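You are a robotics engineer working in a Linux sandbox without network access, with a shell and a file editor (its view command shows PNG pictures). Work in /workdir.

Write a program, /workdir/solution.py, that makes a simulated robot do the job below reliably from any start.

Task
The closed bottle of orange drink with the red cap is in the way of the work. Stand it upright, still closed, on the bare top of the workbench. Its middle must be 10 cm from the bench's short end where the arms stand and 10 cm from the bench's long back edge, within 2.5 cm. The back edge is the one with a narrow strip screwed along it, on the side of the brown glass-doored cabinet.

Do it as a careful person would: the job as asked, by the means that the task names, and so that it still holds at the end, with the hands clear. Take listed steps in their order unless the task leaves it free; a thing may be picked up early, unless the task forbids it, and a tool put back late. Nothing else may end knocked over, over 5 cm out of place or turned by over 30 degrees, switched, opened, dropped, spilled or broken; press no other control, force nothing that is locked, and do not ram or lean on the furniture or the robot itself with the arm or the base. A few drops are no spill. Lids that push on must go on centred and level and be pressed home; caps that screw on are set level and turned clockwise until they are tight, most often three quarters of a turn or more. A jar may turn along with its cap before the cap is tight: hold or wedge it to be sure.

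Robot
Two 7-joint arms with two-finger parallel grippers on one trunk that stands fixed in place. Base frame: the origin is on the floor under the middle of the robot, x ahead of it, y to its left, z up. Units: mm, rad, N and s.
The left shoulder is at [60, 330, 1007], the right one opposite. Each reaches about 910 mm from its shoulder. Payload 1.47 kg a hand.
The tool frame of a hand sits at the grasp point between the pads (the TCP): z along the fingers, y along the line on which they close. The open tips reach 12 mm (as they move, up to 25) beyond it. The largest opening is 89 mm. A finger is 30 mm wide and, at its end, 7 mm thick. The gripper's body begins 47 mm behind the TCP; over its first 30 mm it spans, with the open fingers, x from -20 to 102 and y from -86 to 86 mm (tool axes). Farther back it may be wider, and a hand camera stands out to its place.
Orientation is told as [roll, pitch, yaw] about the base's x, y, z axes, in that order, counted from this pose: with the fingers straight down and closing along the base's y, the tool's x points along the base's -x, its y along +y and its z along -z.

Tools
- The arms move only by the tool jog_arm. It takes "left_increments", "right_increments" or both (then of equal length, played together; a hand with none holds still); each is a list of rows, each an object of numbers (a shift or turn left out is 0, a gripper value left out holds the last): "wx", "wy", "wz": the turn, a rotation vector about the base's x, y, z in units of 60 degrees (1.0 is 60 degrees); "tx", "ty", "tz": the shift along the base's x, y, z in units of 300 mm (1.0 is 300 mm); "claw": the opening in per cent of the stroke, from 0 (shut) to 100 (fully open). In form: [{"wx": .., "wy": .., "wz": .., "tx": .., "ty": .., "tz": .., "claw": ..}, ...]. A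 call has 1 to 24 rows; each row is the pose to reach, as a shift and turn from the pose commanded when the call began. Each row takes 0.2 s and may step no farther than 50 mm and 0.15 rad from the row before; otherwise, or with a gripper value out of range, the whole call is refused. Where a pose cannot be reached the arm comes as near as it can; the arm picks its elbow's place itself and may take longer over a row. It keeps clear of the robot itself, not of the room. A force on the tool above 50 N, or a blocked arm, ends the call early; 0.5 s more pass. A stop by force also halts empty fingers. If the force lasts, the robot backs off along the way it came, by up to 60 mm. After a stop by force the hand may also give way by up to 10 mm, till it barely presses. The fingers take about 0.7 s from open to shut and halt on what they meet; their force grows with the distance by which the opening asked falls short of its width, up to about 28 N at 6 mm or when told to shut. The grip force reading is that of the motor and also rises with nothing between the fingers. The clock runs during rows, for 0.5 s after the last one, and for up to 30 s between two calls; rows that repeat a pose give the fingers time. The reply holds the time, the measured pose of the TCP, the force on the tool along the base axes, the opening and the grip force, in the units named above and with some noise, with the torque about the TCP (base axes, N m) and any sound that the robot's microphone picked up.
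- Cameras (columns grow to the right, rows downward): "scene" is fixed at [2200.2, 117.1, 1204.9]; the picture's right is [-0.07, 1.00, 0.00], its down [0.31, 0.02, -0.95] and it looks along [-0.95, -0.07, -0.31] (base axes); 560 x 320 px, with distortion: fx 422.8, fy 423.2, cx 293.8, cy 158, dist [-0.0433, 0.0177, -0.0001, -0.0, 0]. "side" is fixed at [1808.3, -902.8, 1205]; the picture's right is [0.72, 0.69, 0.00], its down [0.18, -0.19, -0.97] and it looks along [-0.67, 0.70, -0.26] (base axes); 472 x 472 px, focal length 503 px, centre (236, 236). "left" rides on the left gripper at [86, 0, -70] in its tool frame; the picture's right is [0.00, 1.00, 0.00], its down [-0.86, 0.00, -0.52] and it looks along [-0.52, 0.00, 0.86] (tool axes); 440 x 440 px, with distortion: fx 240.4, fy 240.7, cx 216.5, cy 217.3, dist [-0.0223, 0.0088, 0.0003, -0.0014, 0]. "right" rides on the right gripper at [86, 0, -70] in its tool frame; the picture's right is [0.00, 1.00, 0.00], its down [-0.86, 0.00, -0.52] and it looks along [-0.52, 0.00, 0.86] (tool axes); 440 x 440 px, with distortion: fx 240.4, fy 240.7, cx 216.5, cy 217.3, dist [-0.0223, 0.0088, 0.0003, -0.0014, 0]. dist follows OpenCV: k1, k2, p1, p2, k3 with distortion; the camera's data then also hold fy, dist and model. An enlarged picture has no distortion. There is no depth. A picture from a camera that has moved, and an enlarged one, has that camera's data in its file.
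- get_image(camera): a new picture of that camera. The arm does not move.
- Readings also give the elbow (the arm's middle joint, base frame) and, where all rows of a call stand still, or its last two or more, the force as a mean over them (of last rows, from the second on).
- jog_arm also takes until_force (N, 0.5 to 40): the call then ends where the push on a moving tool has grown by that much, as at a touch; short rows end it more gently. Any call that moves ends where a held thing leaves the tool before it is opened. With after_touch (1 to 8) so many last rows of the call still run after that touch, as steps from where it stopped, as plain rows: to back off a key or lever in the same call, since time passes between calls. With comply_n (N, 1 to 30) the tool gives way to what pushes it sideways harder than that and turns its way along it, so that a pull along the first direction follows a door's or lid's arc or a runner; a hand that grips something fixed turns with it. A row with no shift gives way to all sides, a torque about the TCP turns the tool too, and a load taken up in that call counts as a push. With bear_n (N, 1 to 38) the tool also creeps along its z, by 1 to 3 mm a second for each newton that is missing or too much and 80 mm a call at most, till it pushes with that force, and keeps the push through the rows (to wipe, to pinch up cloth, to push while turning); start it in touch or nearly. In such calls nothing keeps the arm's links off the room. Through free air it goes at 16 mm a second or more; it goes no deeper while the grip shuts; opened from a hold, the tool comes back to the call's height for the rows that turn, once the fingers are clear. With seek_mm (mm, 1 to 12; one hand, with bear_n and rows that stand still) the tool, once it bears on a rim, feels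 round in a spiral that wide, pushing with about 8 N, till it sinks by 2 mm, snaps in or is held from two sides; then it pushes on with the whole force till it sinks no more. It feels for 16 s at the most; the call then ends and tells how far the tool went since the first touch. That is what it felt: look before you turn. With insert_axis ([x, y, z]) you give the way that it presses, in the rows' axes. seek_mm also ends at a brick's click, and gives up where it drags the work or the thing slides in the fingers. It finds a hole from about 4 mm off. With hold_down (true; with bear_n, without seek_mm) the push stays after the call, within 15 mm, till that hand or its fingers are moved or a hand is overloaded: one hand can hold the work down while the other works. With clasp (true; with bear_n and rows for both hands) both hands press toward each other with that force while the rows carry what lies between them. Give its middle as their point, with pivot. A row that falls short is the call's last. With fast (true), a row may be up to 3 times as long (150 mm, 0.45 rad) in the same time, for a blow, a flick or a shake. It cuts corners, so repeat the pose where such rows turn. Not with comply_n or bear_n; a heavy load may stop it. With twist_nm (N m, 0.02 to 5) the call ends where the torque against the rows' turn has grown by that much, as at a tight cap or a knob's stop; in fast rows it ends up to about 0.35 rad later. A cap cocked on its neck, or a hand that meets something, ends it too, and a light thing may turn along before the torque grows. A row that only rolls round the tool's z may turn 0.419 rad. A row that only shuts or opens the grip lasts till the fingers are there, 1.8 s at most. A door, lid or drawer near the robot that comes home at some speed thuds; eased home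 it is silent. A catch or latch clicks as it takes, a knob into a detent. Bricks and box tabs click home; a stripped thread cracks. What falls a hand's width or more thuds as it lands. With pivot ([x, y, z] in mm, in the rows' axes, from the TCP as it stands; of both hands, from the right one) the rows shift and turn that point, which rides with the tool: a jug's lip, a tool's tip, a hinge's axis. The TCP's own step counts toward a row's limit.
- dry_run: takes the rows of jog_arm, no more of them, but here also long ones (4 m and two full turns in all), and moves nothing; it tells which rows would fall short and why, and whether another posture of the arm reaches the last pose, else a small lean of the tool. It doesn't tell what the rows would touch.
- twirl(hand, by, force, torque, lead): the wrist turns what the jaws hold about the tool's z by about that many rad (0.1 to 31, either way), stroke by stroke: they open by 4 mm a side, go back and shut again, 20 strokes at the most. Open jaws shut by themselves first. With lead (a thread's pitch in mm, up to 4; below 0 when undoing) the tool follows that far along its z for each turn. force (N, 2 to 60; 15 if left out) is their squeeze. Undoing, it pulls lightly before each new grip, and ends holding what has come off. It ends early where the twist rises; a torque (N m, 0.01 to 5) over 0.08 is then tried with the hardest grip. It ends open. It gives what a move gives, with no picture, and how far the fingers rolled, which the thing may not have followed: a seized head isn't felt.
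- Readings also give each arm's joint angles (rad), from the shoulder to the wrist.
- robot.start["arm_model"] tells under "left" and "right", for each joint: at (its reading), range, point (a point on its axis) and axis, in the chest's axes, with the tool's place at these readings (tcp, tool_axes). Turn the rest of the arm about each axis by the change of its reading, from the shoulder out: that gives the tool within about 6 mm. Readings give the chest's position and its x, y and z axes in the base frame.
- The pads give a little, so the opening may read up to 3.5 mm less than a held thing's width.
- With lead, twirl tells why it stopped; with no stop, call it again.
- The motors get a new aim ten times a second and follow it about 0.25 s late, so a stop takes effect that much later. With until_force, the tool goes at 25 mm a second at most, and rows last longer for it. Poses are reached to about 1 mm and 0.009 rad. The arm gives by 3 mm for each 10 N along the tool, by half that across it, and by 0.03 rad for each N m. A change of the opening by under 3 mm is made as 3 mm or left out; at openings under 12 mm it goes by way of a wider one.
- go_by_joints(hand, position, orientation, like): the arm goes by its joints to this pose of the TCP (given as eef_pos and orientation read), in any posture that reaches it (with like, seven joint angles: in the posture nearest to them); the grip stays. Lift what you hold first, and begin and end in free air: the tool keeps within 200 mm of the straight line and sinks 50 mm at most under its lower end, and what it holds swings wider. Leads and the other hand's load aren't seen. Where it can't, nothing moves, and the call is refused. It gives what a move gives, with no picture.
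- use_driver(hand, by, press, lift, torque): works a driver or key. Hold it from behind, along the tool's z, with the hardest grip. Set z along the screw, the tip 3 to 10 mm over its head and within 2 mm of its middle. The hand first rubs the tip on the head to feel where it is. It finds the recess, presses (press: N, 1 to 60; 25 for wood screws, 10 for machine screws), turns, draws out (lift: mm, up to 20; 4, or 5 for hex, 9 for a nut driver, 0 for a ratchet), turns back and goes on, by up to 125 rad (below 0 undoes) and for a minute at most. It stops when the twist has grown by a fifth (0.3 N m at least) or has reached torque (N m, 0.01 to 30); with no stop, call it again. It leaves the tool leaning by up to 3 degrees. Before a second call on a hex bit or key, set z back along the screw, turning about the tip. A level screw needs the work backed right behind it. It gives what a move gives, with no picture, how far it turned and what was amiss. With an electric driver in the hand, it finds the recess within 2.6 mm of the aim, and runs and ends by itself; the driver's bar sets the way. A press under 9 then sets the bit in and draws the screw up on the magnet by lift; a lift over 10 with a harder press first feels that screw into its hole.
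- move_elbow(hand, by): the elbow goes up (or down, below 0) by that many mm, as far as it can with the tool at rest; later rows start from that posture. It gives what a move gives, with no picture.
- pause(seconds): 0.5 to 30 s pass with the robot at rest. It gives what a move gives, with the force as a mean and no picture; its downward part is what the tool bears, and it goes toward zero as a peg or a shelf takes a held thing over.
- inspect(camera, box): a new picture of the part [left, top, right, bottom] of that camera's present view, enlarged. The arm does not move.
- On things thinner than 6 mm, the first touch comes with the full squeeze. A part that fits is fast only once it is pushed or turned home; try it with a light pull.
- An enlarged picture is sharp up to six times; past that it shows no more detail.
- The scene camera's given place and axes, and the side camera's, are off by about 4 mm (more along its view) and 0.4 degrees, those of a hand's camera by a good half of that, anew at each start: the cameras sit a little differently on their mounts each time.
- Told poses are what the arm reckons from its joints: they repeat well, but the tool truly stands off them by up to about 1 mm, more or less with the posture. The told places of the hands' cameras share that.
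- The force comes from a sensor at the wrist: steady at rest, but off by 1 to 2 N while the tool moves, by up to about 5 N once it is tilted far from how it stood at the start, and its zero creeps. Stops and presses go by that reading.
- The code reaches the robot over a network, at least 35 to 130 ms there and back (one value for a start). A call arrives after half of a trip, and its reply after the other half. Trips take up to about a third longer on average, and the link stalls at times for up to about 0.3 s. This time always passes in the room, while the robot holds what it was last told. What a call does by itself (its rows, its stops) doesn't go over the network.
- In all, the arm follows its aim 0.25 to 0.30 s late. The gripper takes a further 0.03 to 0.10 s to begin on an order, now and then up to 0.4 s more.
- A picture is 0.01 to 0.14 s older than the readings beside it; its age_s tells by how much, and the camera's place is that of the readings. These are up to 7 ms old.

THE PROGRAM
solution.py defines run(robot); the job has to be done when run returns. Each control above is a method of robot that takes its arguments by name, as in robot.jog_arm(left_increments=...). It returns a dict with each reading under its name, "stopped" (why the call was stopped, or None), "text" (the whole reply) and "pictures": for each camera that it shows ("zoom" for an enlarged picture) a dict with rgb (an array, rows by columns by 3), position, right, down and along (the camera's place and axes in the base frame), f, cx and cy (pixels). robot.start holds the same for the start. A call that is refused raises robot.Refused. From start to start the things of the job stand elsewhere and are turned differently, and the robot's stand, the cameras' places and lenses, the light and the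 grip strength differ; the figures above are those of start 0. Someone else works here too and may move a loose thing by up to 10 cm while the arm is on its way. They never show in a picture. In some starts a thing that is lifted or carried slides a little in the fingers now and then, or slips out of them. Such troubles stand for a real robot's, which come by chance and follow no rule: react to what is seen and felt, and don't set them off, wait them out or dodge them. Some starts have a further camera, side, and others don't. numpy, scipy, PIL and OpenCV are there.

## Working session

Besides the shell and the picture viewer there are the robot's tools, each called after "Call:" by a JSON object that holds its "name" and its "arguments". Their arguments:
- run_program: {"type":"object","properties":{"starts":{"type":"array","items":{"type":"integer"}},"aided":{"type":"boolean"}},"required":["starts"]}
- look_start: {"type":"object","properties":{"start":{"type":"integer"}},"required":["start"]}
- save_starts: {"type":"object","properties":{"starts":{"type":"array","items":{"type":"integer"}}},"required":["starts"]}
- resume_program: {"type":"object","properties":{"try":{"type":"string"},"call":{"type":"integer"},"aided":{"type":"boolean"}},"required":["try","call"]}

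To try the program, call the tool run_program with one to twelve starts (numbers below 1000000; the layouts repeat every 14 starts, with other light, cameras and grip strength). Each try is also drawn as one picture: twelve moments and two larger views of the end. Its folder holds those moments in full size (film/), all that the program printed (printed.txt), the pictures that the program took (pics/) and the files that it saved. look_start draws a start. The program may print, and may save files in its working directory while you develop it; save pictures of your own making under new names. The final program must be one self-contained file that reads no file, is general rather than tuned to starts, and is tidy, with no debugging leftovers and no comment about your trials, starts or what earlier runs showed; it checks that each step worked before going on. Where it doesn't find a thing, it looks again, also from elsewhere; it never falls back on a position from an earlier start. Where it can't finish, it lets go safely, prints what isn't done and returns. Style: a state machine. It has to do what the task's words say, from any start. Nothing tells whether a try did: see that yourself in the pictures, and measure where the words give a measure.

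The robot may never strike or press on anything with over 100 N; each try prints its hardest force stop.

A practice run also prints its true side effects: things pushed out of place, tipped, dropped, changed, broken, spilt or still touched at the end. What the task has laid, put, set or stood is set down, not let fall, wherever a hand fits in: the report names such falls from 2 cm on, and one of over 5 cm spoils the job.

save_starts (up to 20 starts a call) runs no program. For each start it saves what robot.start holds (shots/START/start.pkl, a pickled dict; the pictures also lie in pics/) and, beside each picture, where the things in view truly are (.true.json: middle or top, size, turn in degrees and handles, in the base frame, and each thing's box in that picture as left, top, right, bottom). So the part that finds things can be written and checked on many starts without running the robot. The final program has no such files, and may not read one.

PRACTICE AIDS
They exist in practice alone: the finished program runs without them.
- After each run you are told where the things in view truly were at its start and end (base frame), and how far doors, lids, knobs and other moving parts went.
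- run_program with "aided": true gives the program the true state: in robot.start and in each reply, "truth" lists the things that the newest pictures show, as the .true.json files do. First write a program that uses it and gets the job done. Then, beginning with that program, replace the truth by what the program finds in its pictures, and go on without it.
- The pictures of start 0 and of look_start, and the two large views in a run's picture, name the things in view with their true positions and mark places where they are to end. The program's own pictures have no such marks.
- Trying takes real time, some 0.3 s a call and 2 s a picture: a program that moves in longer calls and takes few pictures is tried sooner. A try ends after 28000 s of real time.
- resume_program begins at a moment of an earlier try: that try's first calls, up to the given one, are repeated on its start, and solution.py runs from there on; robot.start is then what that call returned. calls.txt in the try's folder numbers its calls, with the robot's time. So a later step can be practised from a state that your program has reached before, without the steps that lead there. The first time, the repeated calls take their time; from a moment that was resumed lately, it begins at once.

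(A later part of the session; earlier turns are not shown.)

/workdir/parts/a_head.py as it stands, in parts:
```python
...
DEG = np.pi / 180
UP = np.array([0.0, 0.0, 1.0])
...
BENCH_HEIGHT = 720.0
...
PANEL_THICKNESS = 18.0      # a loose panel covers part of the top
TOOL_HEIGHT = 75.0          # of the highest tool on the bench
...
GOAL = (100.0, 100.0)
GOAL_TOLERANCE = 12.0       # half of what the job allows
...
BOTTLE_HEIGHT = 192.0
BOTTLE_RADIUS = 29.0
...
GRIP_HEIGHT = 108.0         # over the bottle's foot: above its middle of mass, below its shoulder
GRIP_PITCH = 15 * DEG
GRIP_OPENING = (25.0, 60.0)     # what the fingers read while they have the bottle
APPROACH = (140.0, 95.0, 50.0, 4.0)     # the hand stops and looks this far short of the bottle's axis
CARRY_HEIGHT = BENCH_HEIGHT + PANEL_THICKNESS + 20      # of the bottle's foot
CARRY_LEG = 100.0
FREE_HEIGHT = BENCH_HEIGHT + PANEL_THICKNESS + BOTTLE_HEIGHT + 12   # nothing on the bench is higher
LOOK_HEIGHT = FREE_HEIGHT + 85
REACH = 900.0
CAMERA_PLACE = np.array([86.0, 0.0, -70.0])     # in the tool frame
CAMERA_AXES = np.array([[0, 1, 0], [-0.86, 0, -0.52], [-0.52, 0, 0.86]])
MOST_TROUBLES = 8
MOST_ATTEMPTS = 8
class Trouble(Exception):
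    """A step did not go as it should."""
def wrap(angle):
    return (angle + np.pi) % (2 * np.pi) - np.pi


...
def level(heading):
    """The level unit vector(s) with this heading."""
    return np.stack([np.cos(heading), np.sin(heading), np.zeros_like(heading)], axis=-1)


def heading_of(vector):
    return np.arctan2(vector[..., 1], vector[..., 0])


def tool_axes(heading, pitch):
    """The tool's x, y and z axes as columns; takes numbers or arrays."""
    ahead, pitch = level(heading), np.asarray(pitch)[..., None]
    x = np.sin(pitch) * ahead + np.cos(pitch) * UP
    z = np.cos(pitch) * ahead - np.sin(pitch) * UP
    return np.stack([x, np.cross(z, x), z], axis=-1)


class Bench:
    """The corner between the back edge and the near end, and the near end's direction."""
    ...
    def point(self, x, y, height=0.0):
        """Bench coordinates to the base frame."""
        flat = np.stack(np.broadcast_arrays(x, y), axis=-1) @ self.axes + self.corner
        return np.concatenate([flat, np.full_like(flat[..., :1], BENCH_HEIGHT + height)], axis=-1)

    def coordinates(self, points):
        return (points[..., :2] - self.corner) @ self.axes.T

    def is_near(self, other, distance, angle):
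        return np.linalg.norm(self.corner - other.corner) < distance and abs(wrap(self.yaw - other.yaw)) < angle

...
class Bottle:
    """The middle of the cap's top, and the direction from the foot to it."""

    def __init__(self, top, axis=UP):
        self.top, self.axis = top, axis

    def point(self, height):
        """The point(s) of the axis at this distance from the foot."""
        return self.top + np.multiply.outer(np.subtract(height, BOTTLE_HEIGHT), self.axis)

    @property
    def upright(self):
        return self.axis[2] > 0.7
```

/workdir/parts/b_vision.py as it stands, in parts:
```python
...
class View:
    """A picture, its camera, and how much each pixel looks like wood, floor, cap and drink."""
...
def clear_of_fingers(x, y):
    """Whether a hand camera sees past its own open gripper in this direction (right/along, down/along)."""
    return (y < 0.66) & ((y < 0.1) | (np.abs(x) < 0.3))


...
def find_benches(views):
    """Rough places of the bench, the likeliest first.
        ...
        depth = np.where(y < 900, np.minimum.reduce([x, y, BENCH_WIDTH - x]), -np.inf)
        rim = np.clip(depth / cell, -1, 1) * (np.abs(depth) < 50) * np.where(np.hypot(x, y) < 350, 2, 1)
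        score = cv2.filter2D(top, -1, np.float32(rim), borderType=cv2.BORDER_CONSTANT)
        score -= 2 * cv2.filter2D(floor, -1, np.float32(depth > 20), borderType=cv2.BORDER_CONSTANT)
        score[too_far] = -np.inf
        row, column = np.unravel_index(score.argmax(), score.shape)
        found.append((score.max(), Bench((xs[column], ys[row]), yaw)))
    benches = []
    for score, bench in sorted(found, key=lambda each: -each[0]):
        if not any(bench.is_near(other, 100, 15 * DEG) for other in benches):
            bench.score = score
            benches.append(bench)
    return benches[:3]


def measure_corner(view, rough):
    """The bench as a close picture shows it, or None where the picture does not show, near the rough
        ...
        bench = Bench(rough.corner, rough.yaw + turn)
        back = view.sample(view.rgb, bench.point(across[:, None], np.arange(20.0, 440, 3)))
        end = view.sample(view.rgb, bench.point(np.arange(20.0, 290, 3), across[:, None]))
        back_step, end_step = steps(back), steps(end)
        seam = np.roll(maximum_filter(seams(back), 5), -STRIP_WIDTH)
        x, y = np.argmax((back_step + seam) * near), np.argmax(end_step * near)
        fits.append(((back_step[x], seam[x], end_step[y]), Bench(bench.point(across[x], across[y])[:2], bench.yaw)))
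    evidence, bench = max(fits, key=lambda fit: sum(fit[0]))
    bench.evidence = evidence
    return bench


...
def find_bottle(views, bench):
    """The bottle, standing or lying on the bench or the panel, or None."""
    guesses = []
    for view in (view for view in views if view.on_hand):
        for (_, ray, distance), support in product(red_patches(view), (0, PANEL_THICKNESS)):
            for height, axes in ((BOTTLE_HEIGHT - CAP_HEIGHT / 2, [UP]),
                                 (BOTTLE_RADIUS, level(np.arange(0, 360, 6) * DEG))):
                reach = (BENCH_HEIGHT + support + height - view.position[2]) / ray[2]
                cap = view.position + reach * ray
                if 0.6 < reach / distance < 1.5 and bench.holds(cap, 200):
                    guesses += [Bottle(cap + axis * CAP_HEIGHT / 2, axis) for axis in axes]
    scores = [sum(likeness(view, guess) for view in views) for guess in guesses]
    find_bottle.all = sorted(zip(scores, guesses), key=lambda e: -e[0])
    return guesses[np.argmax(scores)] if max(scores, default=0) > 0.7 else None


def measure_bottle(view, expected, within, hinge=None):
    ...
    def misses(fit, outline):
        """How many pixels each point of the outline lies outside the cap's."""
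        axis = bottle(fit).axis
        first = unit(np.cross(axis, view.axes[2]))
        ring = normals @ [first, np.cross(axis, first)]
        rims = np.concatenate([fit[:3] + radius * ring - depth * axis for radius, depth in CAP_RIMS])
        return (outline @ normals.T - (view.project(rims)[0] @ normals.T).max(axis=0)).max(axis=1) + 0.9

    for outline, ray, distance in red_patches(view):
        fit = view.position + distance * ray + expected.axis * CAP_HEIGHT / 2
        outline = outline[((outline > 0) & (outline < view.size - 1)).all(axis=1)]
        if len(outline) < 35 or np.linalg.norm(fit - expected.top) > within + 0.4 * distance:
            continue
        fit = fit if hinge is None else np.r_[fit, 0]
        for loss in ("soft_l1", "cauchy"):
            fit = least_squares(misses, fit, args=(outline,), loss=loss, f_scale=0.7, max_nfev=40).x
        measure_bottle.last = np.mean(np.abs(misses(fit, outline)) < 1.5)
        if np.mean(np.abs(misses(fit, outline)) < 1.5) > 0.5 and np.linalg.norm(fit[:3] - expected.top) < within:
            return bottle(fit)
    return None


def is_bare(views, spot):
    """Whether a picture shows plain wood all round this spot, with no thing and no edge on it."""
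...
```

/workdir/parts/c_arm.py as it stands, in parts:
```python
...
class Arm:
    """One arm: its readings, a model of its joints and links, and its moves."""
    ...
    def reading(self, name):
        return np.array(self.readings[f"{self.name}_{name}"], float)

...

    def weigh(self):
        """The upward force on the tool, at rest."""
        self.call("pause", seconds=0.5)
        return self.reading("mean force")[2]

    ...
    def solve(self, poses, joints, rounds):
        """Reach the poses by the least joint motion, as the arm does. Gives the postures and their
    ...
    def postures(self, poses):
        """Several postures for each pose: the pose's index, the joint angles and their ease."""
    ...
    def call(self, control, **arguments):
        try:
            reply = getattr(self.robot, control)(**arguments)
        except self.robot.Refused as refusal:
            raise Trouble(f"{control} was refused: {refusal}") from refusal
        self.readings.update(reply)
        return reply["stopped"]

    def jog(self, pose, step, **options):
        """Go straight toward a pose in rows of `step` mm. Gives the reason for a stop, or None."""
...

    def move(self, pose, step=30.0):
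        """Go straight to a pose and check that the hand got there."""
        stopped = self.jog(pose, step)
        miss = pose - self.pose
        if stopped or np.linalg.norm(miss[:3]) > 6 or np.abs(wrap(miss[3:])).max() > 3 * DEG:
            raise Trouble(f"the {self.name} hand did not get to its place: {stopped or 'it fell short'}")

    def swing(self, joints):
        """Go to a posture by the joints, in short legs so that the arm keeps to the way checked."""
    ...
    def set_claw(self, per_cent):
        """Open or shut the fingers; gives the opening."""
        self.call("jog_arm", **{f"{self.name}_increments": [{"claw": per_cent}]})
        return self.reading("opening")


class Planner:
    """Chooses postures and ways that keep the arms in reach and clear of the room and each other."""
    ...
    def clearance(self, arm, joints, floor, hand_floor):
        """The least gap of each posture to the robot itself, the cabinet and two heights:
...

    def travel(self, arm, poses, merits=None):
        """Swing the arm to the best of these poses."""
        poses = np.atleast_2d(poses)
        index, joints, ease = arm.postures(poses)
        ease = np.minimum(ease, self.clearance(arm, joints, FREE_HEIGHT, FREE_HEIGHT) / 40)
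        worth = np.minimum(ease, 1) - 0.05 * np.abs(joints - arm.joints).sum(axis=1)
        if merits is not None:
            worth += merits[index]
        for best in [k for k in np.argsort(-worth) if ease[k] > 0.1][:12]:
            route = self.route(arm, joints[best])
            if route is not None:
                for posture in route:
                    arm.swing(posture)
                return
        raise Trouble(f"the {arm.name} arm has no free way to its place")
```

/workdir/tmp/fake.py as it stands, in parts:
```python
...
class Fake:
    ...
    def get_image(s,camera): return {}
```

View /workdir/tmp/m.png

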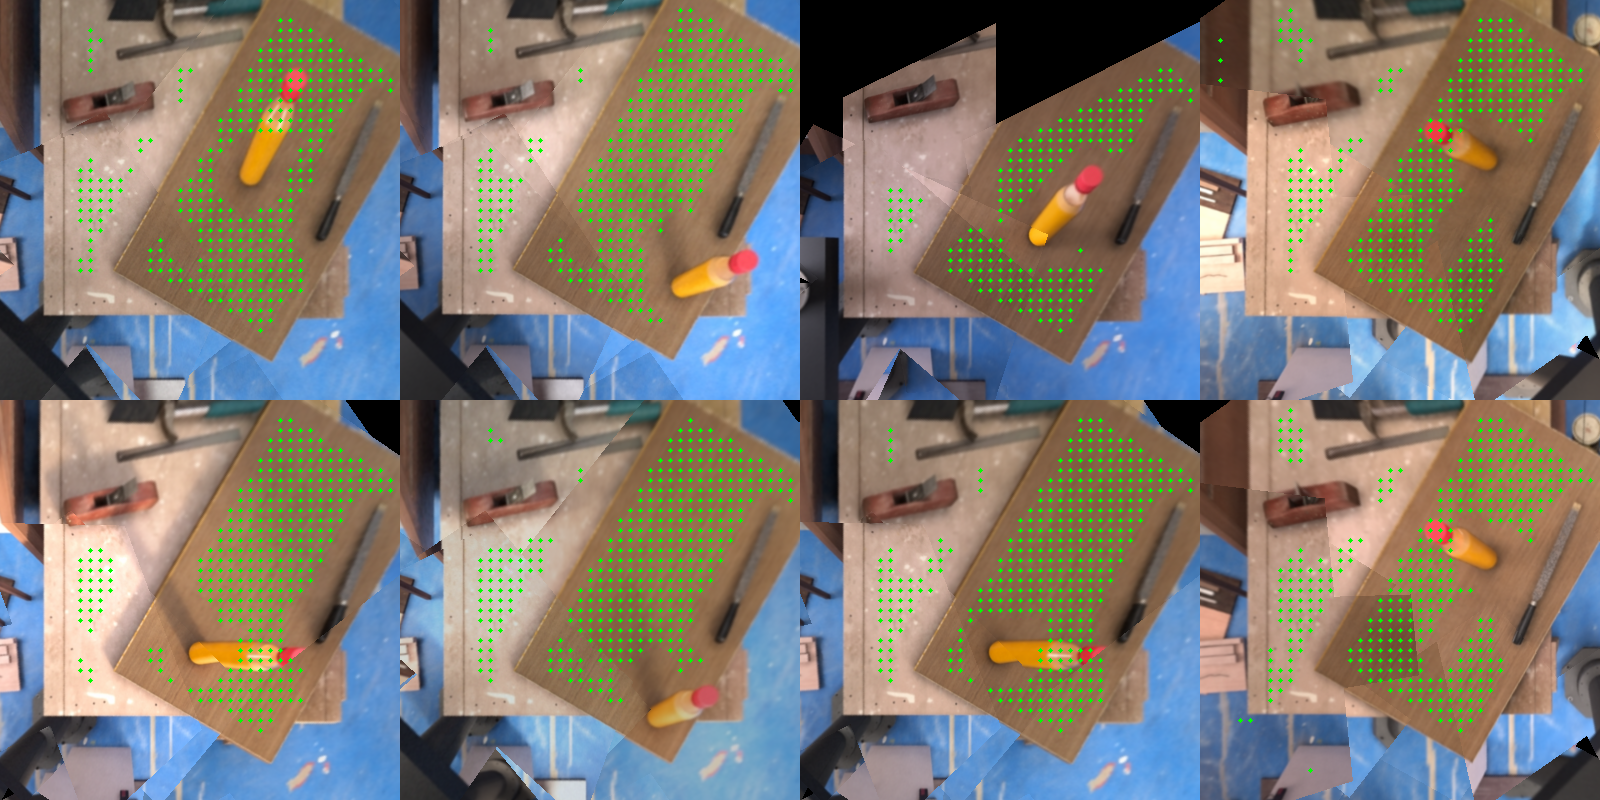

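```bash
cd /workdir && python - <<'EOF'
s=open('parts/b_vision.py').read()
s=s.replace(".max(axis=1) + 0.9",".max(axis=1) + 0.65")
s=s.replace('''        measure_bottle.last = np.mean(np.abs(misses(fit, outline)) < 1.5)
        if np.mean(np.abs(misses(fit, outline)) < 1.5) > 0.5 and np.linalg.norm(fit[:3] - expected.top) < within:
''','''        on_outline = np.abs(misses(fit, outline)) < 1 + 0.5 * view.focal[0] / distance
        if on_outline.mean() > 0.55 and np.linalg.norm(fit[:3] - expected.top) < within:
''')
s=s.replace('''            bench.score = score
''','').replace('''    find_bottle.all = sorted(zip(scores, guesses), key=lambda e: -e[0])
''','').replace('''    bench.evidence = evidence
    return bench
''','''    return bench if min(evidence) > 0.45 else None
''').replace("    for score, bench in sorted(found","    for _, bench in sorted(found")
open('parts/b_vision.py','w').write(s)

s=open('parts/c_arm.py').read()
s=s.replace('''    def weigh(self):''','''    @property
    def has_bottle(self):
        return GRIP_OPENING[0] < self.reading("opening") < GRIP_OPENING[1]

    def look(self):
        self.call("get_image", camera=self.name)
        return View(self.readings["pictures"][self.name], on_hand=True)

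    def weigh(self):''')
s=s.replace('''        self.readings.update(reply)
        return reply["stopped"]''','''        self.readings.update(reply)
        return reply.get("stopped")''')
s=s.replace('''        """Open or shut the fingers; gives the opening."""
        self.call("jog_arm", **{f"{self.name}_increments": [{"claw": per_cent}]})
        return self.reading("opening")
''','''        self.call("jog_arm", **{f"{self.name}_increments": [{"claw": per_cent}]})
''')
a=s.index('    def travel(')
s=s[:a]+'''    def travel(self, arm, ways, merits=0.0):
        """Swing the arm to the beginning of the best of these ways (each a row of poses), in a posture
        from which it can follow that way to its end. Gives the way's index, or None if none will do."""
        ways = np.asarray(ways)
        index, first, ease = arm.postures(ways[:, 0])
        ease = np.minimum(ease, self.clearance(arm, first, FREE_HEIGHT, FREE_HEIGHT) / 40)
        effort = 0.05 * np.abs(first - arm.joints).sum(axis=1)
        joints = first
        for poses in ways[index, 1:].swapaxes(0, 1):
            before, (joints, ease_here) = joints, arm.solve(poses, joints, 5)
            gaps = self.clearance(arm, joints, BENCH_HEIGHT + TOOL_HEIGHT, 0)
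            ease = np.minimum.reduce([ease, ease_here, gaps / 40])
            effort += 0.03 * np.abs(joints - before).sum(axis=1)
        worth = np.minimum(ease, 1) - effort + np.broadcast_to(merits, len(ways))[index]
        for best in [k for k in np.argsort(-worth) if ease[k] > 0.1][:12]:
            route = self.route(arm, first[best])
            if route is not None:
                for posture in route:
                    arm.swing(posture)
                return index[best]
        return None

    def park(self, arm):
        """Bring the arm out of the other's way, unless it is there."""
        home = self.home(arm)
        if np.linalg.norm(arm.pose[:3] - home[:3]) > 20 and self.travel(arm, [[home]]) is None:
            raise Trouble(f"the {arm.name} arm has no free way home")

    def look_at(self, points, places):
        """A picture of as many of these points as can be, from one of these places, or None."""
        middle = points.mean(axis=0)
        for arm in sorted(self.arms, key=lambda arm: np.linalg.norm(middle - arm.shoulder)):
            poses, merits = [], []
            for place, turn, pitch in product(places, range(-90, 91, 30), range(25, 106, 20)):
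                angles = heading_of(place - arm.shoulder) + turn * DEG, pitch * DEG
                axes = tool_axes(*angles)
                x, y, z = ((points - place) @ axes @ CAMERA_AXES.T).T
                x, y = (x, y) / np.maximum(z, 1)
                seen = (np.abs(x) < 0.85) & (y > -0.85) & clear_of_fingers(x, y)
                if np.linalg.norm(place - arm.shoulder) < REACH and seen.mean() > 0.5:
                    poses.append([np.r_[place - axes @ CAMERA_PLACE, angles]])
                    merits.append(3 * seen.mean() - np.linalg.norm(place - middle) / 400)
            if poses:
                self.park(self.other(arm))
                if self.travel(arm, poses, merits) is not None:
                    return arm.look()
        return None
'''
open('parts/c_arm.py','w').write(s)
EOF
cat > parts/d_job.py <<'EOF'


# ----------------------------------------------------------------------------------------- the job
#
# A station is a pose of the bottle: (x, y, z, heading, lean). The point is on its axis at GRIP_HEIGHT,
# the heading is the hand's, and the bottle leans that way: by 0 if it stands, by 90 degrees if it lies.

def station_of(bottle, heading):
    return np.r_[bottle.point(GRIP_HEIGHT), heading, np.arctan2(bottle.axis @ level(heading), bottle.axis[2])]


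def bottle_at(station):
    axis = tool_axes(*station[3:])[:, 0]
    return Bottle(station[:3] + (BOTTLE_HEIGHT - GRIP_HEIGHT) * axis, axis)


def station_over(spot, height, heading, lean=0.0):
    """The station over a spot at which the bottle's lowest point has this height."""
    return np.r_[spot[:2], height + GRIP_HEIGHT * np.cos(lean) + BOTTLE_RADIUS * np.sin(lean), heading, lean]


class Hold:
    """How the hand is placed to the bottle: its offset in the station's axes, and its added pitch."""

    def __init__(self, offset, pitch=GRIP_PITCH):
        self.offset, self.pitch = np.array(offset, float), pitch

    @classmethod
    def short_by(cls, distance):
        """The open hand on its way to or from the bottle."""
        return cls([(distance - APPROACH[-1]) * np.tan(GRIP_PITCH), 0, -distance])

    @classmethod
    def between(cls, pose, bottle):
        """The shut hand, which has the bottle midway between its fingers."""
        station = station_of(bottle, pose[3])
        return cls((pose[:3] - station[:3]) @ tool_axes(*station[3:]) * (1, 0, 1), pose[4] - station[4])

    def pose(self, station):
        return station + np.r_[tool_axes(*station[3:]) @ self.offset, 0, self.pitch]

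    def station(self, pose):
        return pose - np.r_[tool_axes(pose[3], pose[4] - self.pitch) @ self.offset, 0, self.pitch]


def lookout(station):
    """The pose high in front of the bottle from which the hand comes down, and to which it goes back."""
    pose = Hold.short_by(APPROACH[0]).pose(station)
    pose[2] = LOOK_HEIGHT
    return pose


def carrying_stations(first, heading, spot, last_heading):
    """The bottle is lifted, stood up with the given heading if it lies, and taken to over the spot."""
    stations = [station_over(first, CARRY_HEIGHT, *first[3:])]
    turn = wrap(heading - first[3])
    if first[4] > 45 * DEG:
        stations += [station_over(first, CARRY_HEIGHT, first[3] + turn * min(share, 1), first[4] * min(1.5 - share, 1))
                     for share in np.linspace(0, 1.5, 7)[1:]]
    last = station_over(spot, CARRY_HEIGHT, stations[-1][3] + wrap(last_heading - stations[-1][3]))
    legs = max(int(np.linalg.norm(last[:2] - first[:2]) / CARRY_LEG) + 1, 3)
    return stations + list(np.linspace(stations[-1], last, legs + 1)[1:])


class Job:
    """The state machine. Each state is a method that gives the next state (None at the end) or raises
    Trouble, which leads to `recover`."""

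    def __init__(self, robot):
        self.robot = robot
        self.arms = [Arm(robot, "left"), Arm(robot, "right")]
        self.planner = Planner(self.arms)
        pictures = robot.start["pictures"]
        self.fixed_cameras = [name for name in pictures if name not in ("left", "right")]
        self.views = [View(picture, name not in self.fixed_cameras) for name, picture in pictures.items()]
        self.views_are_fresh = True
        self.sweeps = [10 * DEG, 45 * DEG, -25 * DEG]       # outward headings for the surveys to come
        self.bench = self.bottle = None
        self.arm = self.hold = None         # the arm at work, and its hold while it has the bottle
        self.spot = None                    # where the bottle is being taken
        self.headings = None                # of the hand, as it takes the bottle up and sets it down
        self.troubles = self.attempts = 0
        self.last_trouble = None

    def run(self):
        state = self.survey
        while state is not None:
            print(f"state: {state.__name__}")
            try:
                state = state()
            except Trouble as trouble:
                print(f"trouble: {trouble}")
                self.troubles, self.last_trouble = self.troubles + 1, trouble
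                state = self.recover if self.troubles < MOST_TROUBLES else self.give_up

    # Finding things

    def survey(self):
        """Each hand looks down and ahead from high in front of its shoulder."""
        if not self.sweeps:
            self.last_trouble = "the bench's corner was not found"
            return self.give_up
        sweep = self.sweeps.pop(0)
        for arm in sorted(self.arms, key=lambda arm: arm.side * arm.pose[1]):
            arm.move(np.maximum(arm.pose, [-np.inf, -np.inf, 1080, -np.inf, -np.inf]), step=45)
            down = np.array([390, 220 * arm.side, 1130, sweep * arm.side, 85 * DEG])
            ahead = down + [80, 0, 0, 0, -45 * DEG]
            if self.planner.travel(arm, [[down, ahead]]) is not None:
                self.views.append(arm.look())
                arm.move(ahead)
                self.views.append(arm.look())
        return self.find_corner

    def find_corner(self):
        """Measure the bench's corner from above it, until two pictures from different places agree."""
        for rough in find_benches(self.views)[:2]:
            self.planner.bench = rough
            edges = np.r_[rough.point(np.linspace(-30, 300, 12), -30), rough.point(-30, np.linspace(-30, 400, 12))]
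            places = [rough.point(*place) for place in product((70, 170, 270), (70, 170, 270), (340, 400))]
            found = []
            for _ in range(3):
                view = self.planner.look_at(edges, places)
                if view is None:
                    break
                self.views.append(view)
                places = [place for place in places if np.linalg.norm((place - view.position)[:2]) > 120]
                bench = measure_corner(view, rough)
                for other in found if bench else []:
                    if bench.is_near(other, 10, 1.5 * DEG):
                        self.bench = Bench((bench.corner + other.corner) / 2, (bench.yaw + other.yaw) / 2)
                        self.planner.bench = self.bench
                        return self.find_bottle
                found += [bench] if bench else []
        return self.survey

    def find_bottle(self):
        """Look for the bottle in the pictures at hand, and then over each part of the bench in reach."""
        targets = [self.bench.point(x, y) for x, y in ((550, 200), (200, 200), (550, 550), (200, 550))]
        if self.bottle is not None:
            targets.insert(0, np.r_[self.bottle.point(GRIP_HEIGHT)[:2], BENCH_HEIGHT])
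        views = self.views if self.views_are_fresh else [self.arm.look()] + self.fixed_views()
        self.views_are_fresh = False
        while (bottle := find_bottle(views, self.bench)) is None:
            if not targets:
                raise Trouble("the bottle was not found")
            target = targets.pop(0)
            area = target + [(x, y, 80) for x, y in product((-150, 0, 150), repeat=2)]
            places = target + [(x, y, 450) for x, y in product((-400, -200, 0), (-200, 0, 200))]
            view = self.planner.look_at(area, places)
            views = [view] + self.fixed_views() if view else []
        self.bottle = bottle
        return self.plan

    # Moving the bottle

    def plan(self):
        """Choose an arm and a way, and bring the hand to its beginning. If no arm reaches both the
        bottle and the goal, the bottle first goes to a bare spot nearer to the goal."""
        self.attempts += 1
        if self.attempts > MOST_ATTEMPTS:
            self.last_trouble = self.last_trouble or "the bottle did not stay in its place"
            return self.give_up
        grip, goal = self.bottle.point(GRIP_HEIGHT), self.bench.point(*GOAL)
        distance = np.linalg.norm((grip - goal)[:2])
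        between = [spot for spot in self.bare_spots(goal) if np.linalg.norm(spot - goal) < distance - 80]
        for spot in [goal] + between[::4]:
            def stretch(arm):
                return max(np.linalg.norm(point - arm.shoulder) for point in (grip, spot + GRIP_HEIGHT * UP))

            for arm in sorted((arm for arm in self.arms if stretch(arm) < REACH), key=stretch):
                self.planner.park(self.planner.other(arm))
                turns = np.arange(-90, 91, 15) * DEG
                headings = list(product(heading_of(grip - arm.shoulder) + turns,
                                        heading_of(spot - arm.shoulder) + turns))
                self.arm, self.spot = arm, spot
                best = self.planner.travel(arm, [self.way(*pair) for pair in headings])
                if best is not None:
                    self.headings = headings[best]
                    return self.approach
        raise Trouble("no arm can take the bottle toward its place")

    def approach(self):
        """Bring the open hand round the bottle in short steps, looking before each."""
        if self.arm.reading("opening") < 85:
            self.arm.set_claw(100)
        planned = self.bottle
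        for distance in APPROACH:
            self.look_at_bottle()
            if np.linalg.norm((self.bottle.top - planned.top)[:2]) > 35:
                print("the bottle is not where it was")
                self.withdraw()
                return self.plan
            self.arm.move(Hold.short_by(distance).pose(self.first_station(self.headings[0])), step=25)
        return self.grasp

    def grasp(self):
        self.look_at_bottle()
        if np.linalg.norm(self.bottle.point(GRIP_HEIGHT) - self.arm.pose[:3]) > 15:
            raise Trouble("the bottle is not between the fingers")
        self.arm.set_claw(0)
        if not self.arm.has_bottle:
            raise Trouble("the fingers did not shut on the bottle")
        self.bottle = measure_bottle(self.arm.look(), self.bottle, 20) or self.bottle
        self.hold = Hold.between(self.arm.pose, self.bottle)
        return self.carry

    def carry(self):
        """Take the bottle low over the bench, so that it would not fall far."""
        first = self.hold.station(self.arm.pose)
        for station in carrying_stations(first, self.headings[0], self.spot, self.headings[1]):
            self.bring_to(station)
        return self.set_down

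    def set_down(self):
        """Lower the upright bottle until the bench bears it."""
        heading = self.arm.pose[3]
        for _ in range(4):
            self.bring_to(station_over(self.spot, CARRY_HEIGHT, heading))
            self.lower(station_over(self.spot, BENCH_HEIGHT - 15, heading))
            self.check_hold()
            station = self.hold.station(self.arm.pose)
            if np.linalg.norm((station - self.spot[[0, 1, 2, 2, 2]])[:2]) < 6 and abs(station[4]) < 3 * DEG:
                return self.release
        raise Trouble("the bottle keeps tilting in the fingers")

    def release(self):
        self.let_go()
        return self.verify

    def verify(self):
        """With the hand clear, check that the bottle stands upright on the bare top, in its place."""
        self.look_at_bottle()
        place = self.bench.coordinates(self.bottle.top)
        height = self.bottle.point(0)[2] - BENCH_HEIGHT
        if not self.bottle.upright or np.linalg.norm(place - GOAL) > GOAL_TOLERANCE:
            return self.plan
        if abs(height) > 0.75 * PANEL_THICKNESS:
            raise Trouble(f"the bottle stands {height:.0f} mm over the bench's top")
        print(f"done: the bottle stands {place[0]:.0f} mm from the back edge and {place[1]:.0f} mm from the near end")
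        return None

    # When something went wrong

    def recover(self):
        """Get the hand free, with the bottle on the bench, and take up the job from there."""
        self.make_safe()
        return self.survey if self.bench is None else self.find_bottle

    def give_up(self):
        try:
            self.make_safe()
        except Trouble as trouble:
            print(f"trouble: {trouble}")
        print(f"not done: the bottle has not been stood in its place ({self.last_trouble})")
        return None

    def make_safe(self):
        if self.hold is not None and self.arm.has_bottle:
            station = self.hold.station(self.arm.pose)
            spot = next(iter(self.bare_spots(station)), station)
            if np.linalg.norm((spot[:2] - station[:2])) < 120:
                self.arm.jog(self.hold.pose(station_over(spot, CARRY_HEIGHT, *station[3:])), step=15)
                station = self.hold.station(self.arm.pose)
            self.lower(station_over(station, BENCH_HEIGHT - 15, *station[3:]))
        if self.arm is not None:
            self.let_go()

    # Parts of the states

    def fixed_views(self):
        return [View(self.robot.get_image(camera=name)["pictures"][name], on_hand=False)
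                for name in self.fixed_cameras]

    def bare_spots(self, point):
        """The spots on the bench where the bottle could stand, the nearest to this point first."""
        spots = [self.bench.point(x, y) for x, y in product(range(100, 700, 40), range(70, 600, 40))]
        spots = [spot for spot in spots if is_bare(self.views, spot)]
        return sorted(spots, key=lambda spot: np.linalg.norm(spot[:2] - point[:2]))

    def first_station(self, heading):
        """A standing bottle can be taken with any heading, a lying one only with its own."""
        return station_of(self.bottle, heading if self.bottle.upright else heading_of(self.bottle.axis))

    def way(self, heading, last_heading):
        """All poses of the hand for taking the bottle to its spot with these headings."""
        first = self.first_station(heading)
        stations = carrying_stations(first, heading, self.spot, last_heading)
        last = station_over(self.spot, BENCH_HEIGHT, stations[-1][3])
        near, far = Hold.short_by(APPROACH[-1]), Hold.short_by(APPROACH[0])
        return [lookout(first), far.pose(first), *map(near.pose, [first, *stations, last]), far.pose(last), lookout(last)]

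    def look_at_bottle(self):
        """Update the place of the free bottle from the hand's camera."""
        view = self.arm.look()
        bottle = measure_bottle(view, self.bottle, 150, hinge=None if self.bottle.upright else UP)
        if bottle is None or abs(bottle.top[2] - self.bottle.top[2]) > 35:
            raise Trouble("the bottle is not in view")
        self.bottle = bottle

    def check_hold(self):
        """Check that the hand still has the bottle, and update the hold. Gives whether it has changed."""
        view, pose = self.arm.look(), self.arm.pose
        self.bottle = bottle_at(self.hold.station(pose))
        if not self.arm.has_bottle:
            raise Trouble("the bottle has left the fingers")
        self.bottle = measure_bottle(view, self.bottle, 70, hinge=self.arm.axes[:, 1]) or self.bottle
        hold = Hold.between(pose, self.bottle)
        if np.linalg.norm(hold.offset - self.hold.offset) < 4 and abs(hold.pitch - self.hold.pitch) < 3 * DEG:
            return False
        print("the bottle has slid in the fingers")
        self.hold = hold
        return True

    def bring_to(self, station):
        """Bring the held bottle to a station, making up for what it slides in the fingers."""
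        for _ in range(4):
            pose = self.hold.pose(station)
            if not self.arm.is_at(pose):
                self.arm.move(pose, step=20)
                if not self.check_hold():
                    return

    def lower(self, station):
        """Go down toward a station until the bottle touches, and on until its weight is off the hand."""
        hanging = self.arm.weigh()
        if not self.arm.jog(self.hold.pose(station), step=4, until_force=3.0):
            raise Trouble("the bottle has touched nothing")
        for _ in range(4):
            if self.arm.weigh() > hanging + 2.5:
                return
            self.arm.jog(self.arm.pose - [0, 0, 1.2, 0, 0], step=1)

    def let_go(self):
        self.hold = None
        self.arm.set_claw(100)
        if self.arm.reading("opening") < 80:
            raise Trouble("the fingers did not open")
        self.withdraw()

    def withdraw(self):
        """Draw the hand back along its fingers until it is clear of the bottle, then up."""
        pose, fingers = self.arm.pose, self.arm.axes[:, 2]
        if pose[2] < LOOK_HEIGHT - 10:
            gap = (self.bottle.point(GRIP_HEIGHT) - pose[:3]) @ fingers
            pose[:3] -= np.clip(APPROACH[0] - gap, 0, APPROACH[0]) * fingers
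            self.arm.move(pose, step=20)
            pose[2] = LOOK_HEIGHT
            self.arm.move(pose)


def run(robot):
    Job(robot).run()
EOF
python - <<'EOF'
s=open('/workdir/parts/c_arm.py').read()
s=s.replace('''    def move(self, pose, step=30.0):
        """Go straight to a pose and check that the hand got there."""
        stopped = self.jog(pose, step)
        miss = pose - self.pose
        if stopped or np.linalg.norm(miss[:3]) > 6 or np.abs(wrap(miss[3:])).max() > 3 * DEG:
''','''    def is_at(self, pose, distance=2.0, angle=DEG):
        miss = pose - self.pose
        return np.linalg.norm(miss[:3]) < distance and np.abs(wrap(miss[3:])).max() < angle

    def move(self, pose, step=30.0):
        """Go straight to a pose and check that the hand got there."""
        stopped = None if self.is_at(pose) else self.jog(pose, step)
        if stopped or not self.is_at(pose, 6, 3 * DEG):
''')
open('/workdir/parts/c_arm.py','w').write(s)
s=open('/workdir/parts/d_job.py').read()
s=s.replace('''            pose = self.hold.pose(station)
            if not self.arm.is_at(pose):
                self.arm.move(pose, step=20)
                if not self.check_hold():
                    return
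''','''            self.arm.move(self.hold.pose(station), step=20)
            if not self.check_hold():
                return
''').replace("np.linalg.norm((station - self.spot[[0, 1, 2, 2, 2]])[:2])","np.linalg.norm(station[:2] - self.spot[:2])")
open('/workdir/parts/d_job.py','w').write(s)
EOF
cat > tmp/trace.py <<'EOF'


# ---- development trace
_run = run
def run(robot):
    import time
    np.set_printoptions(precision=1,suppress=True,linewidth=200)
    call=Arm.call
    def traced(self,control,**k):
        r=call(self,control,**k)
        if control!='get_image':
            p=self.pose
            print(f"   {self.readings['clock']:6.1f} {control[:5]} {self.name[0]} {p[:3].round()} {np.degrees(p[3:]).round()} open {self.reading('opening')} F {self.reading('force')} q {self.joints} {r or ''}")
        elif 'truth' in self.readings:
            print('      truth',[(t['centre'],t.get('tilt')) for t in self.readings['truth'] if t['name']=='drink bottle'])
        return r
    Arm.call=traced
    global measure_bottle
    mb=measure_bottle
    def measure_bottle(*a,**k):
        b=mb(*a,**k); print('      cap',None if b is None else (b.point(94),np.degrees(np.arccos(min(1,b.axis[2]))).round(1))); return b
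    _run(robot)
EOF
cat > build.sh <<'EOF'
cd /workdir; cat parts/a_head.py parts/b_vision.py parts/c_arm.py parts/d_job.py $* > solution.py; python -c "import ast;ast.parse(open('solution.py').read())"; wc -l solution.py
EOF
sh build.sh tmp/trace.py
```

```text
949 solution.py
```

Call:
{"name": "run_program", "arguments": {"starts": [0,6,11]}}

```text
start 0: the program ran to its end; ended at 104 s after 102 calls; force stops 0; side effects: none; picture: runs/011_start0/film.png
truly, at the start (base frame, mm): drink bottle middle [875.0, -82.0, 832.0], turned -66.0 degrees; near bench end top [841.0, 78.0, 720.0], turned -45.0 degrees
truly, at the end (base frame, mm): drink bottle middle [389.0, 37.0, 814.0], turned -71.0 degrees; near bench end top [841.0, 78.0, 720.0], turned -45.0 degrees; bottle cap middle [389.0, 37.0, 904.0], turned -71.0 degrees
.6  2.7] 
      cap (array([365.7,  54.8, 811.9]), np.float64(0.8))
     85.3 jog_a l [363.  52. 826.] [33. 15.] open 88.8 F [-0.4 -0.3 -0.6] q [ 1.2  0.5  0.1  2.3 -1.2  1.5  2.8] 
state: grasp
      cap (array([364.9,  54.6, 812.2]), np.float64(0.8))
     87.1 jog_a l [362.  52. 826.] [33. 15.] open 47.3 F [-1.1  0.6  2.5] q [ 1.2  0.5  0.1  2.3 -1.2  1.5  2.8] 
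      cap (array([366.1,  53.2, 812.2]), np.float64(0.8))
state: carry
     88.2 jog_a l [363.  52. 865.] [33. 15.] open 46.8 F [-0.2  0.3 -4.4] q [ 1.2  0.4  0.1  2.3 -1.2  1.5  2.7] 
      cap (array([367. ,  52.5, 851.3]), np.float64(0.6))
     89.1 jog_a l [371.  47. 867.] [33. 15.] open 46.8 F [-0.4 -0.4 -4.4] q [ 1.2  0.4  0.1  2.3 -1.2  1.5  2.7] 
      cap (array([375.5,  46.5, 852.3]), np.float64(0.7))
     90.0 jog_a l [379.  42. 866.] [33. 15.] open 46.8 F [-0.3  0.1 -4.3] q [ 1.2  0.4  0.1  2.2 -1.2  1.5  2.7] 
      cap (array([383.9,  42.1, 851.7]), np.float64(0.2))
     91.0 jog_a l [388.  37. 866.] [34. 15.] open 46.8 F [-0.6 -0.1 -4.1] q [ 1.2  0.4  0.1  2.2 -1.2  1.5  2.7] 
      cap (array([392.4,  37.1, 851.7]), np.float64(0.2))
state: set_down
      cap (array([392.4,  37.1, 851.7]), np.float64(0.2))
     92.3 pause l [388.  37. 866.] [34. 15.] open 46.8 F [-0.3 -0.4 -4.2] q [ 1.2  0.4  0.1  2.2 -1.2  1.5  2.7] 
     95.3 jog_a l [389.  37. 826.] [34. 14.] open 46.8 F [-0.3  0.  -4.4] q [ 1.2  0.5  0.1  2.2 -1.2  1.5  2.7] stopped in row 12 (left hand): the force on the tool changed by as much as was asked; the commanded pose now lies on the row's line, as far along as the tool got
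     96.4 pause l [389.  36. 827.] [34. 14.] open 46.8 F [-0.6 -0.2 -4.1] q [ 1.2  0.5  0.1  2.2 -1.2  1.5  2.7] 
     97.4 jog_a l [389.  37. 826.] [34. 15.] open 47.3 F [-0.8  1.6  2.2] q [ 1.2  0.5  0.1  2.2 -1.2  1.5  2.7] 
     98.4 pause l [389.  37. 826.] [34. 15.] open 47.3 F [-0.8  1.7  2.3] q [ 1.2  0.5  0.1  2.2 -1.2  1.5  2.7] 
      cap (array([393.3,  37.5, 812. ]), np.float64(0.1))
state: release
    100.2 jog_a l [389.  37. 827.] [34. 15.] open 88.8 F [-0.6 -0.1 -0.4] q [ 1.2  0.5  0.1  2.2 -1.2  1.5  2.7] 
    102.2 jog_a l [279. -37. 860.] [34. 15.] open 88.8 F [-0.6  0.  -0.4] q [ 1.4  0.6  0.2  2.  -1.   1.7  2.7] 
    104.0 jog_a l [ 279.  -35. 1028.] [34. 14.] open 88.8 F [-0.5  0.4 -0.2] q [ 1.4  0.3  0.2  1.9 -1.   1.9  2.4] 
state: verify
      cap (array([397.6,  41.3, 805.9]), np.float64(0.1))
done: the bottle stands 102 mm from the back edge and 106 mm from the near end

start 6: the program ran to its end; ended at 57 s after 55 calls; force stops 0; side effects: none; picture: runs/011_start6/film.png
truly, at the start (base frame, mm): drink bottle middle [696.0, 469.0, 832.0], turned 33.0 degrees; near bench end top [590.0, 700.0, 720.0], turned 0.0 degrees; bottle cap middle [696.0, 469.0, 922.0], turned 33.0 degrees; wooden hand plane middle [371.0, 793.0, 755.0], turned 12.0 degrees
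truly, at the end (base frame, mm): drink bottle middle [299.0, 346.0, 814.0], turned 71.0 degrees; near bench end top [590.0, 700.0, 720.0], turned 0.0 degrees; bottle cap middle [299.0, 346.0, 904.0], turned 71.0 degrees
 [ 0.6  0.8 -0.7  1.9 -1.6  0.7  2.6] 
      cap (array([704.4, 468. , 828.7]), np.float64(0.0))
state: carry
     36.1 jog_a l [698. 466. 865.] [57. 15.] open 48.4 F [ 3.5  0.9 -2.9] q [ 0.6  0.8 -0.7  1.9 -1.6  0.7  2.6] 
      cap (array([702.9, 467. , 851.7]), np.float64(1.5))
     37.8 jog_a l [617. 440. 866.] [64. 15.] open 48.4 F [ 3.4  1.1 -3. ] q [ 0.8  0.6 -0.7  2.1 -1.5  0.9  2.6] 
      cap (array([622.2, 441.7, 852.1]), np.float64(1.3))
     39.4 jog_a l [538. 415. 867.] [72. 15.] open 48.4 F [ 3.1  0.9 -3.1] q [ 0.9  0.5 -0.7  2.3 -1.3  1.1  2.6] 
      cap (array([543. , 417.3, 853.3]), np.float64(1.4))
     41.0 jog_a l [458. 390. 866.] [80. 15.] open 48.4 F [ 3.1  0.9 -2.8] q [ 1.   0.4 -0.6  2.4 -1.1  1.3  2.6] 
      cap (array([463.3, 392.6, 852.5]), np.float64(1.8))
     42.7 jog_a l [378. 368. 865.] [87. 14.] open 48.4 F [ 2.8  1.1 -3.2] q [ 1.1  0.3 -0.6  2.5 -0.9  1.4  2.7] 
      cap (array([382.8, 371.2, 851.7]), np.float64(1.4))
     44.3 jog_a l [300. 342. 866.] [94. 15.] open 48.4 F [ 2.9  0.8 -3.1] q [ 1.2  0.2 -0.5  2.6 -0.7  1.5  2.8] 
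      cap (array([303.4, 345. , 852.5]), np.float64(1.8))
state: set_down
      cap (array([303.4, 345.3, 852.4]), np.float64(1.7))
     45.5 pause l [299. 342. 867.] [95. 15.] open 48.4 F [ 2.7  0.8 -3. ] q [ 1.2  0.2 -0.5  2.6 -0.7  1.6  2.8] 
     48.6 jog_a l [299. 343. 825.] [94. 15.] open 48.4 F [ 2.5  0.8 -2.9] q [ 1.2  0.4 -0.4  2.5 -0.7  1.4  2.8] stopped in row 13 (left hand): the force on the tool changed by as much as was asked; the commanded pose now lies on the row's line, as far along as the tool got
     49.7 pause l [299. 343. 825.] [95. 15.] open 48.4 F [ 2.6  0.9 -3.1] q [ 1.2  0.4 -0.4  2.5 -0.7  1.4  2.8] 
     50.6 jog_a l [300. 342. 825.] [94. 15.] open 48.4 F [3.1 0.2 0.2] q [ 1.2  0.4 -0.4  2.5 -0.7  1.4  2.8] 
     51.7 pause l [300. 342. 825.] [94. 15.] open 48.4 F [3.3 0.1 0.3] q [ 1.2  0.4 -0.4  2.5 -0.7  1.4  2.8] 
      cap (array([303.7, 345.3, 811.2]), np.float64(1.8))
state: release
     52.9 jog_a l [299. 342. 823.] [95. 15.] open 88.8 F [2.4 0.8 1. ] q [ 1.2  0.4 -0.4  2.5 -0.7  1.4  2.8] 
     54.9 jog_a l [310. 210. 859.] [94. 15.] open 88.8 F [2.7 1.1 0.7] q [ 1.3  0.5 -0.3  2.1 -0.5  1.7  2.8] 
     56.6 jog_a l [ 310.  211. 1027.] [94. 15.] open 88.8 F [2.6 0.9 0.7] q [ 1.3  0.1 -0.3  2.1 -0.6  2.1  2.6] 
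state: verify
      cap (array([302.8, 343.4, 810.4]), np.float64(1.8))
done: the bottle stands 104 mm from the back edge and 97 mm from the near end

start 11: the program ran to its end; ended at 146 s after 155 calls; force stops 0; side effects: none; picture: runs/011_start11/film.png
truly, at the start (base frame, mm): drink bottle middle [699.0, -154.0, 832.0], turned 128.0 degrees; near bench end top [891.0, -28.0, 720.0], turned -135.0 degrees
truly, at the end (base frame, mm): drink bottle middle [850.0, 422.0, 814.0], turned 172.0 degrees; near bench end top [891.0, -28.0, 720.0], turned -135.0 degrees; bottle cap middle [850.0, 422.0, 904.0], turned 172.0 degrees
 0.7  0.6 -0.6  1.6 -1.3  0.9  2. ] 
state: approach
      cap (array([855.5, 432. , 800.1]), np.float64(0.0))
    126.4 jog_a l [769. 322. 850.] [52. 15.] open 88.6 F [-0.8  2.2  1.1] q [ 0.6  0.9 -0.5  1.5 -1.3  0.8  2.3] 
      cap (array([852.2, 425.1, 818.1]), np.float64(0.0))
    127.7 jog_a l [793. 350. 856.] [52. 15.] open 88.6 F [-0.8  2.   1.2] q [ 0.6  1.  -0.5  1.4 -1.3  0.8  2.3] 
      cap (array([851.6, 424.6, 812.7]), np.float64(0.0))
    129.1 jog_a l [821. 385. 839.] [51. 15.] open 88.6 F [-0.6  1.7  1.4] q [ 0.5  1.1 -0.5  1.3 -1.3  0.7  2.3] 
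      cap (array([850.8, 423.6, 813.2]), np.float64(0.0))
    130.2 jog_a l [848. 420. 827.] [52. 15.] open 88.6 F [-0.7  1.3  1.1] q [ 0.4  1.2 -0.5  1.1 -1.3  0.7  2.2] 
state: grasp
      cap (array([850.5, 423.2, 813.8]), np.float64(0.0))
    131.7 jog_a l [849. 421. 828.] [52. 15.] open 49.0 F [-1.1  0.3  3.6] q [ 0.4  1.2 -0.5  1.1 -1.3  0.7  2.2] 
      cap (array([851.3, 423.8, 814. ]), np.float64(0.0))
state: carry
    132.9 jog_a l [849. 421. 865.] [52. 15.] open 49.0 F [-0.9  2.2 -1.9] q [ 0.4  1.1 -0.5  1.2 -1.3  0.7  2.1] 
      cap (array([849.5, 420.8, 851.1]), np.float64(1.8))
      cap None
      cap None
      cap None
state: set_down
      cap None
    134.7 pause l [848. 422. 865.] [52. 15.] open 49.0 F [-0.6  1.9 -2.7] q [ 0.4  1.1 -0.5  1.2 -1.3  0.7  2.1] 
    137.5 jog_a l [849. 421. 829.] [52. 16.] open 49.0 F [-0.4  2.3 -1.4] q [ 0.4  1.2 -0.5  1.1 -1.3  0.7  2.2] stopped in row 11 (left hand): the force on the tool changed by as much as was asked; the commanded pose now lies on the row's line, as far along as the tool got
    138.6 pause l [849. 420. 828.] [52. 16.] open 49.0 F [-0.5  2.2 -2.1] q [ 0.4  1.2 -0.5  1.1 -1.3  0.7  2.2] 
    139.7 jog_a l [849. 420. 828.] [52. 16.] open 49.0 F [-0.9  1.7 -0.4] q [ 0.4  1.2 -0.5  1.1 -1.3  0.7  2.2] 
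    140.7 pause l [849. 420. 828.] [52. 16.] open 49.0 F [-0.7  1.8  0.6] q [ 0.4  1.2 -0.5  1.1 -1.3  0.7  2.2] 
      cap None
state: release
    142.1 jog_a l [849. 420. 828.] [52. 16.] open 88.6 F [-0.7  1.8  1.4] q [ 0.4  1.2 -0.5  1.1 -1.3  0.7  2.2] 
    144.1 jog_a l [767. 318. 864.] [52. 16.] open 88.6 F [-0.7  2.2  1. ] q [ 0.7  0.9 -0.5  1.5 -1.3  0.8  2.3] 
    145.9 jog_a l [ 768.  316. 1026.] [52. 16.] open 88.6 F [-0.7  1.8  1. ] q [ 0.7  0.6 -0.6  1.5 -1.3  0.9  2. ] 
state: verify
      cap (array([854.6, 430.6, 801.2]), np.float64(0.1))
done: the bottle stands 92 mm from the back edge and 97 mm from the near end
```

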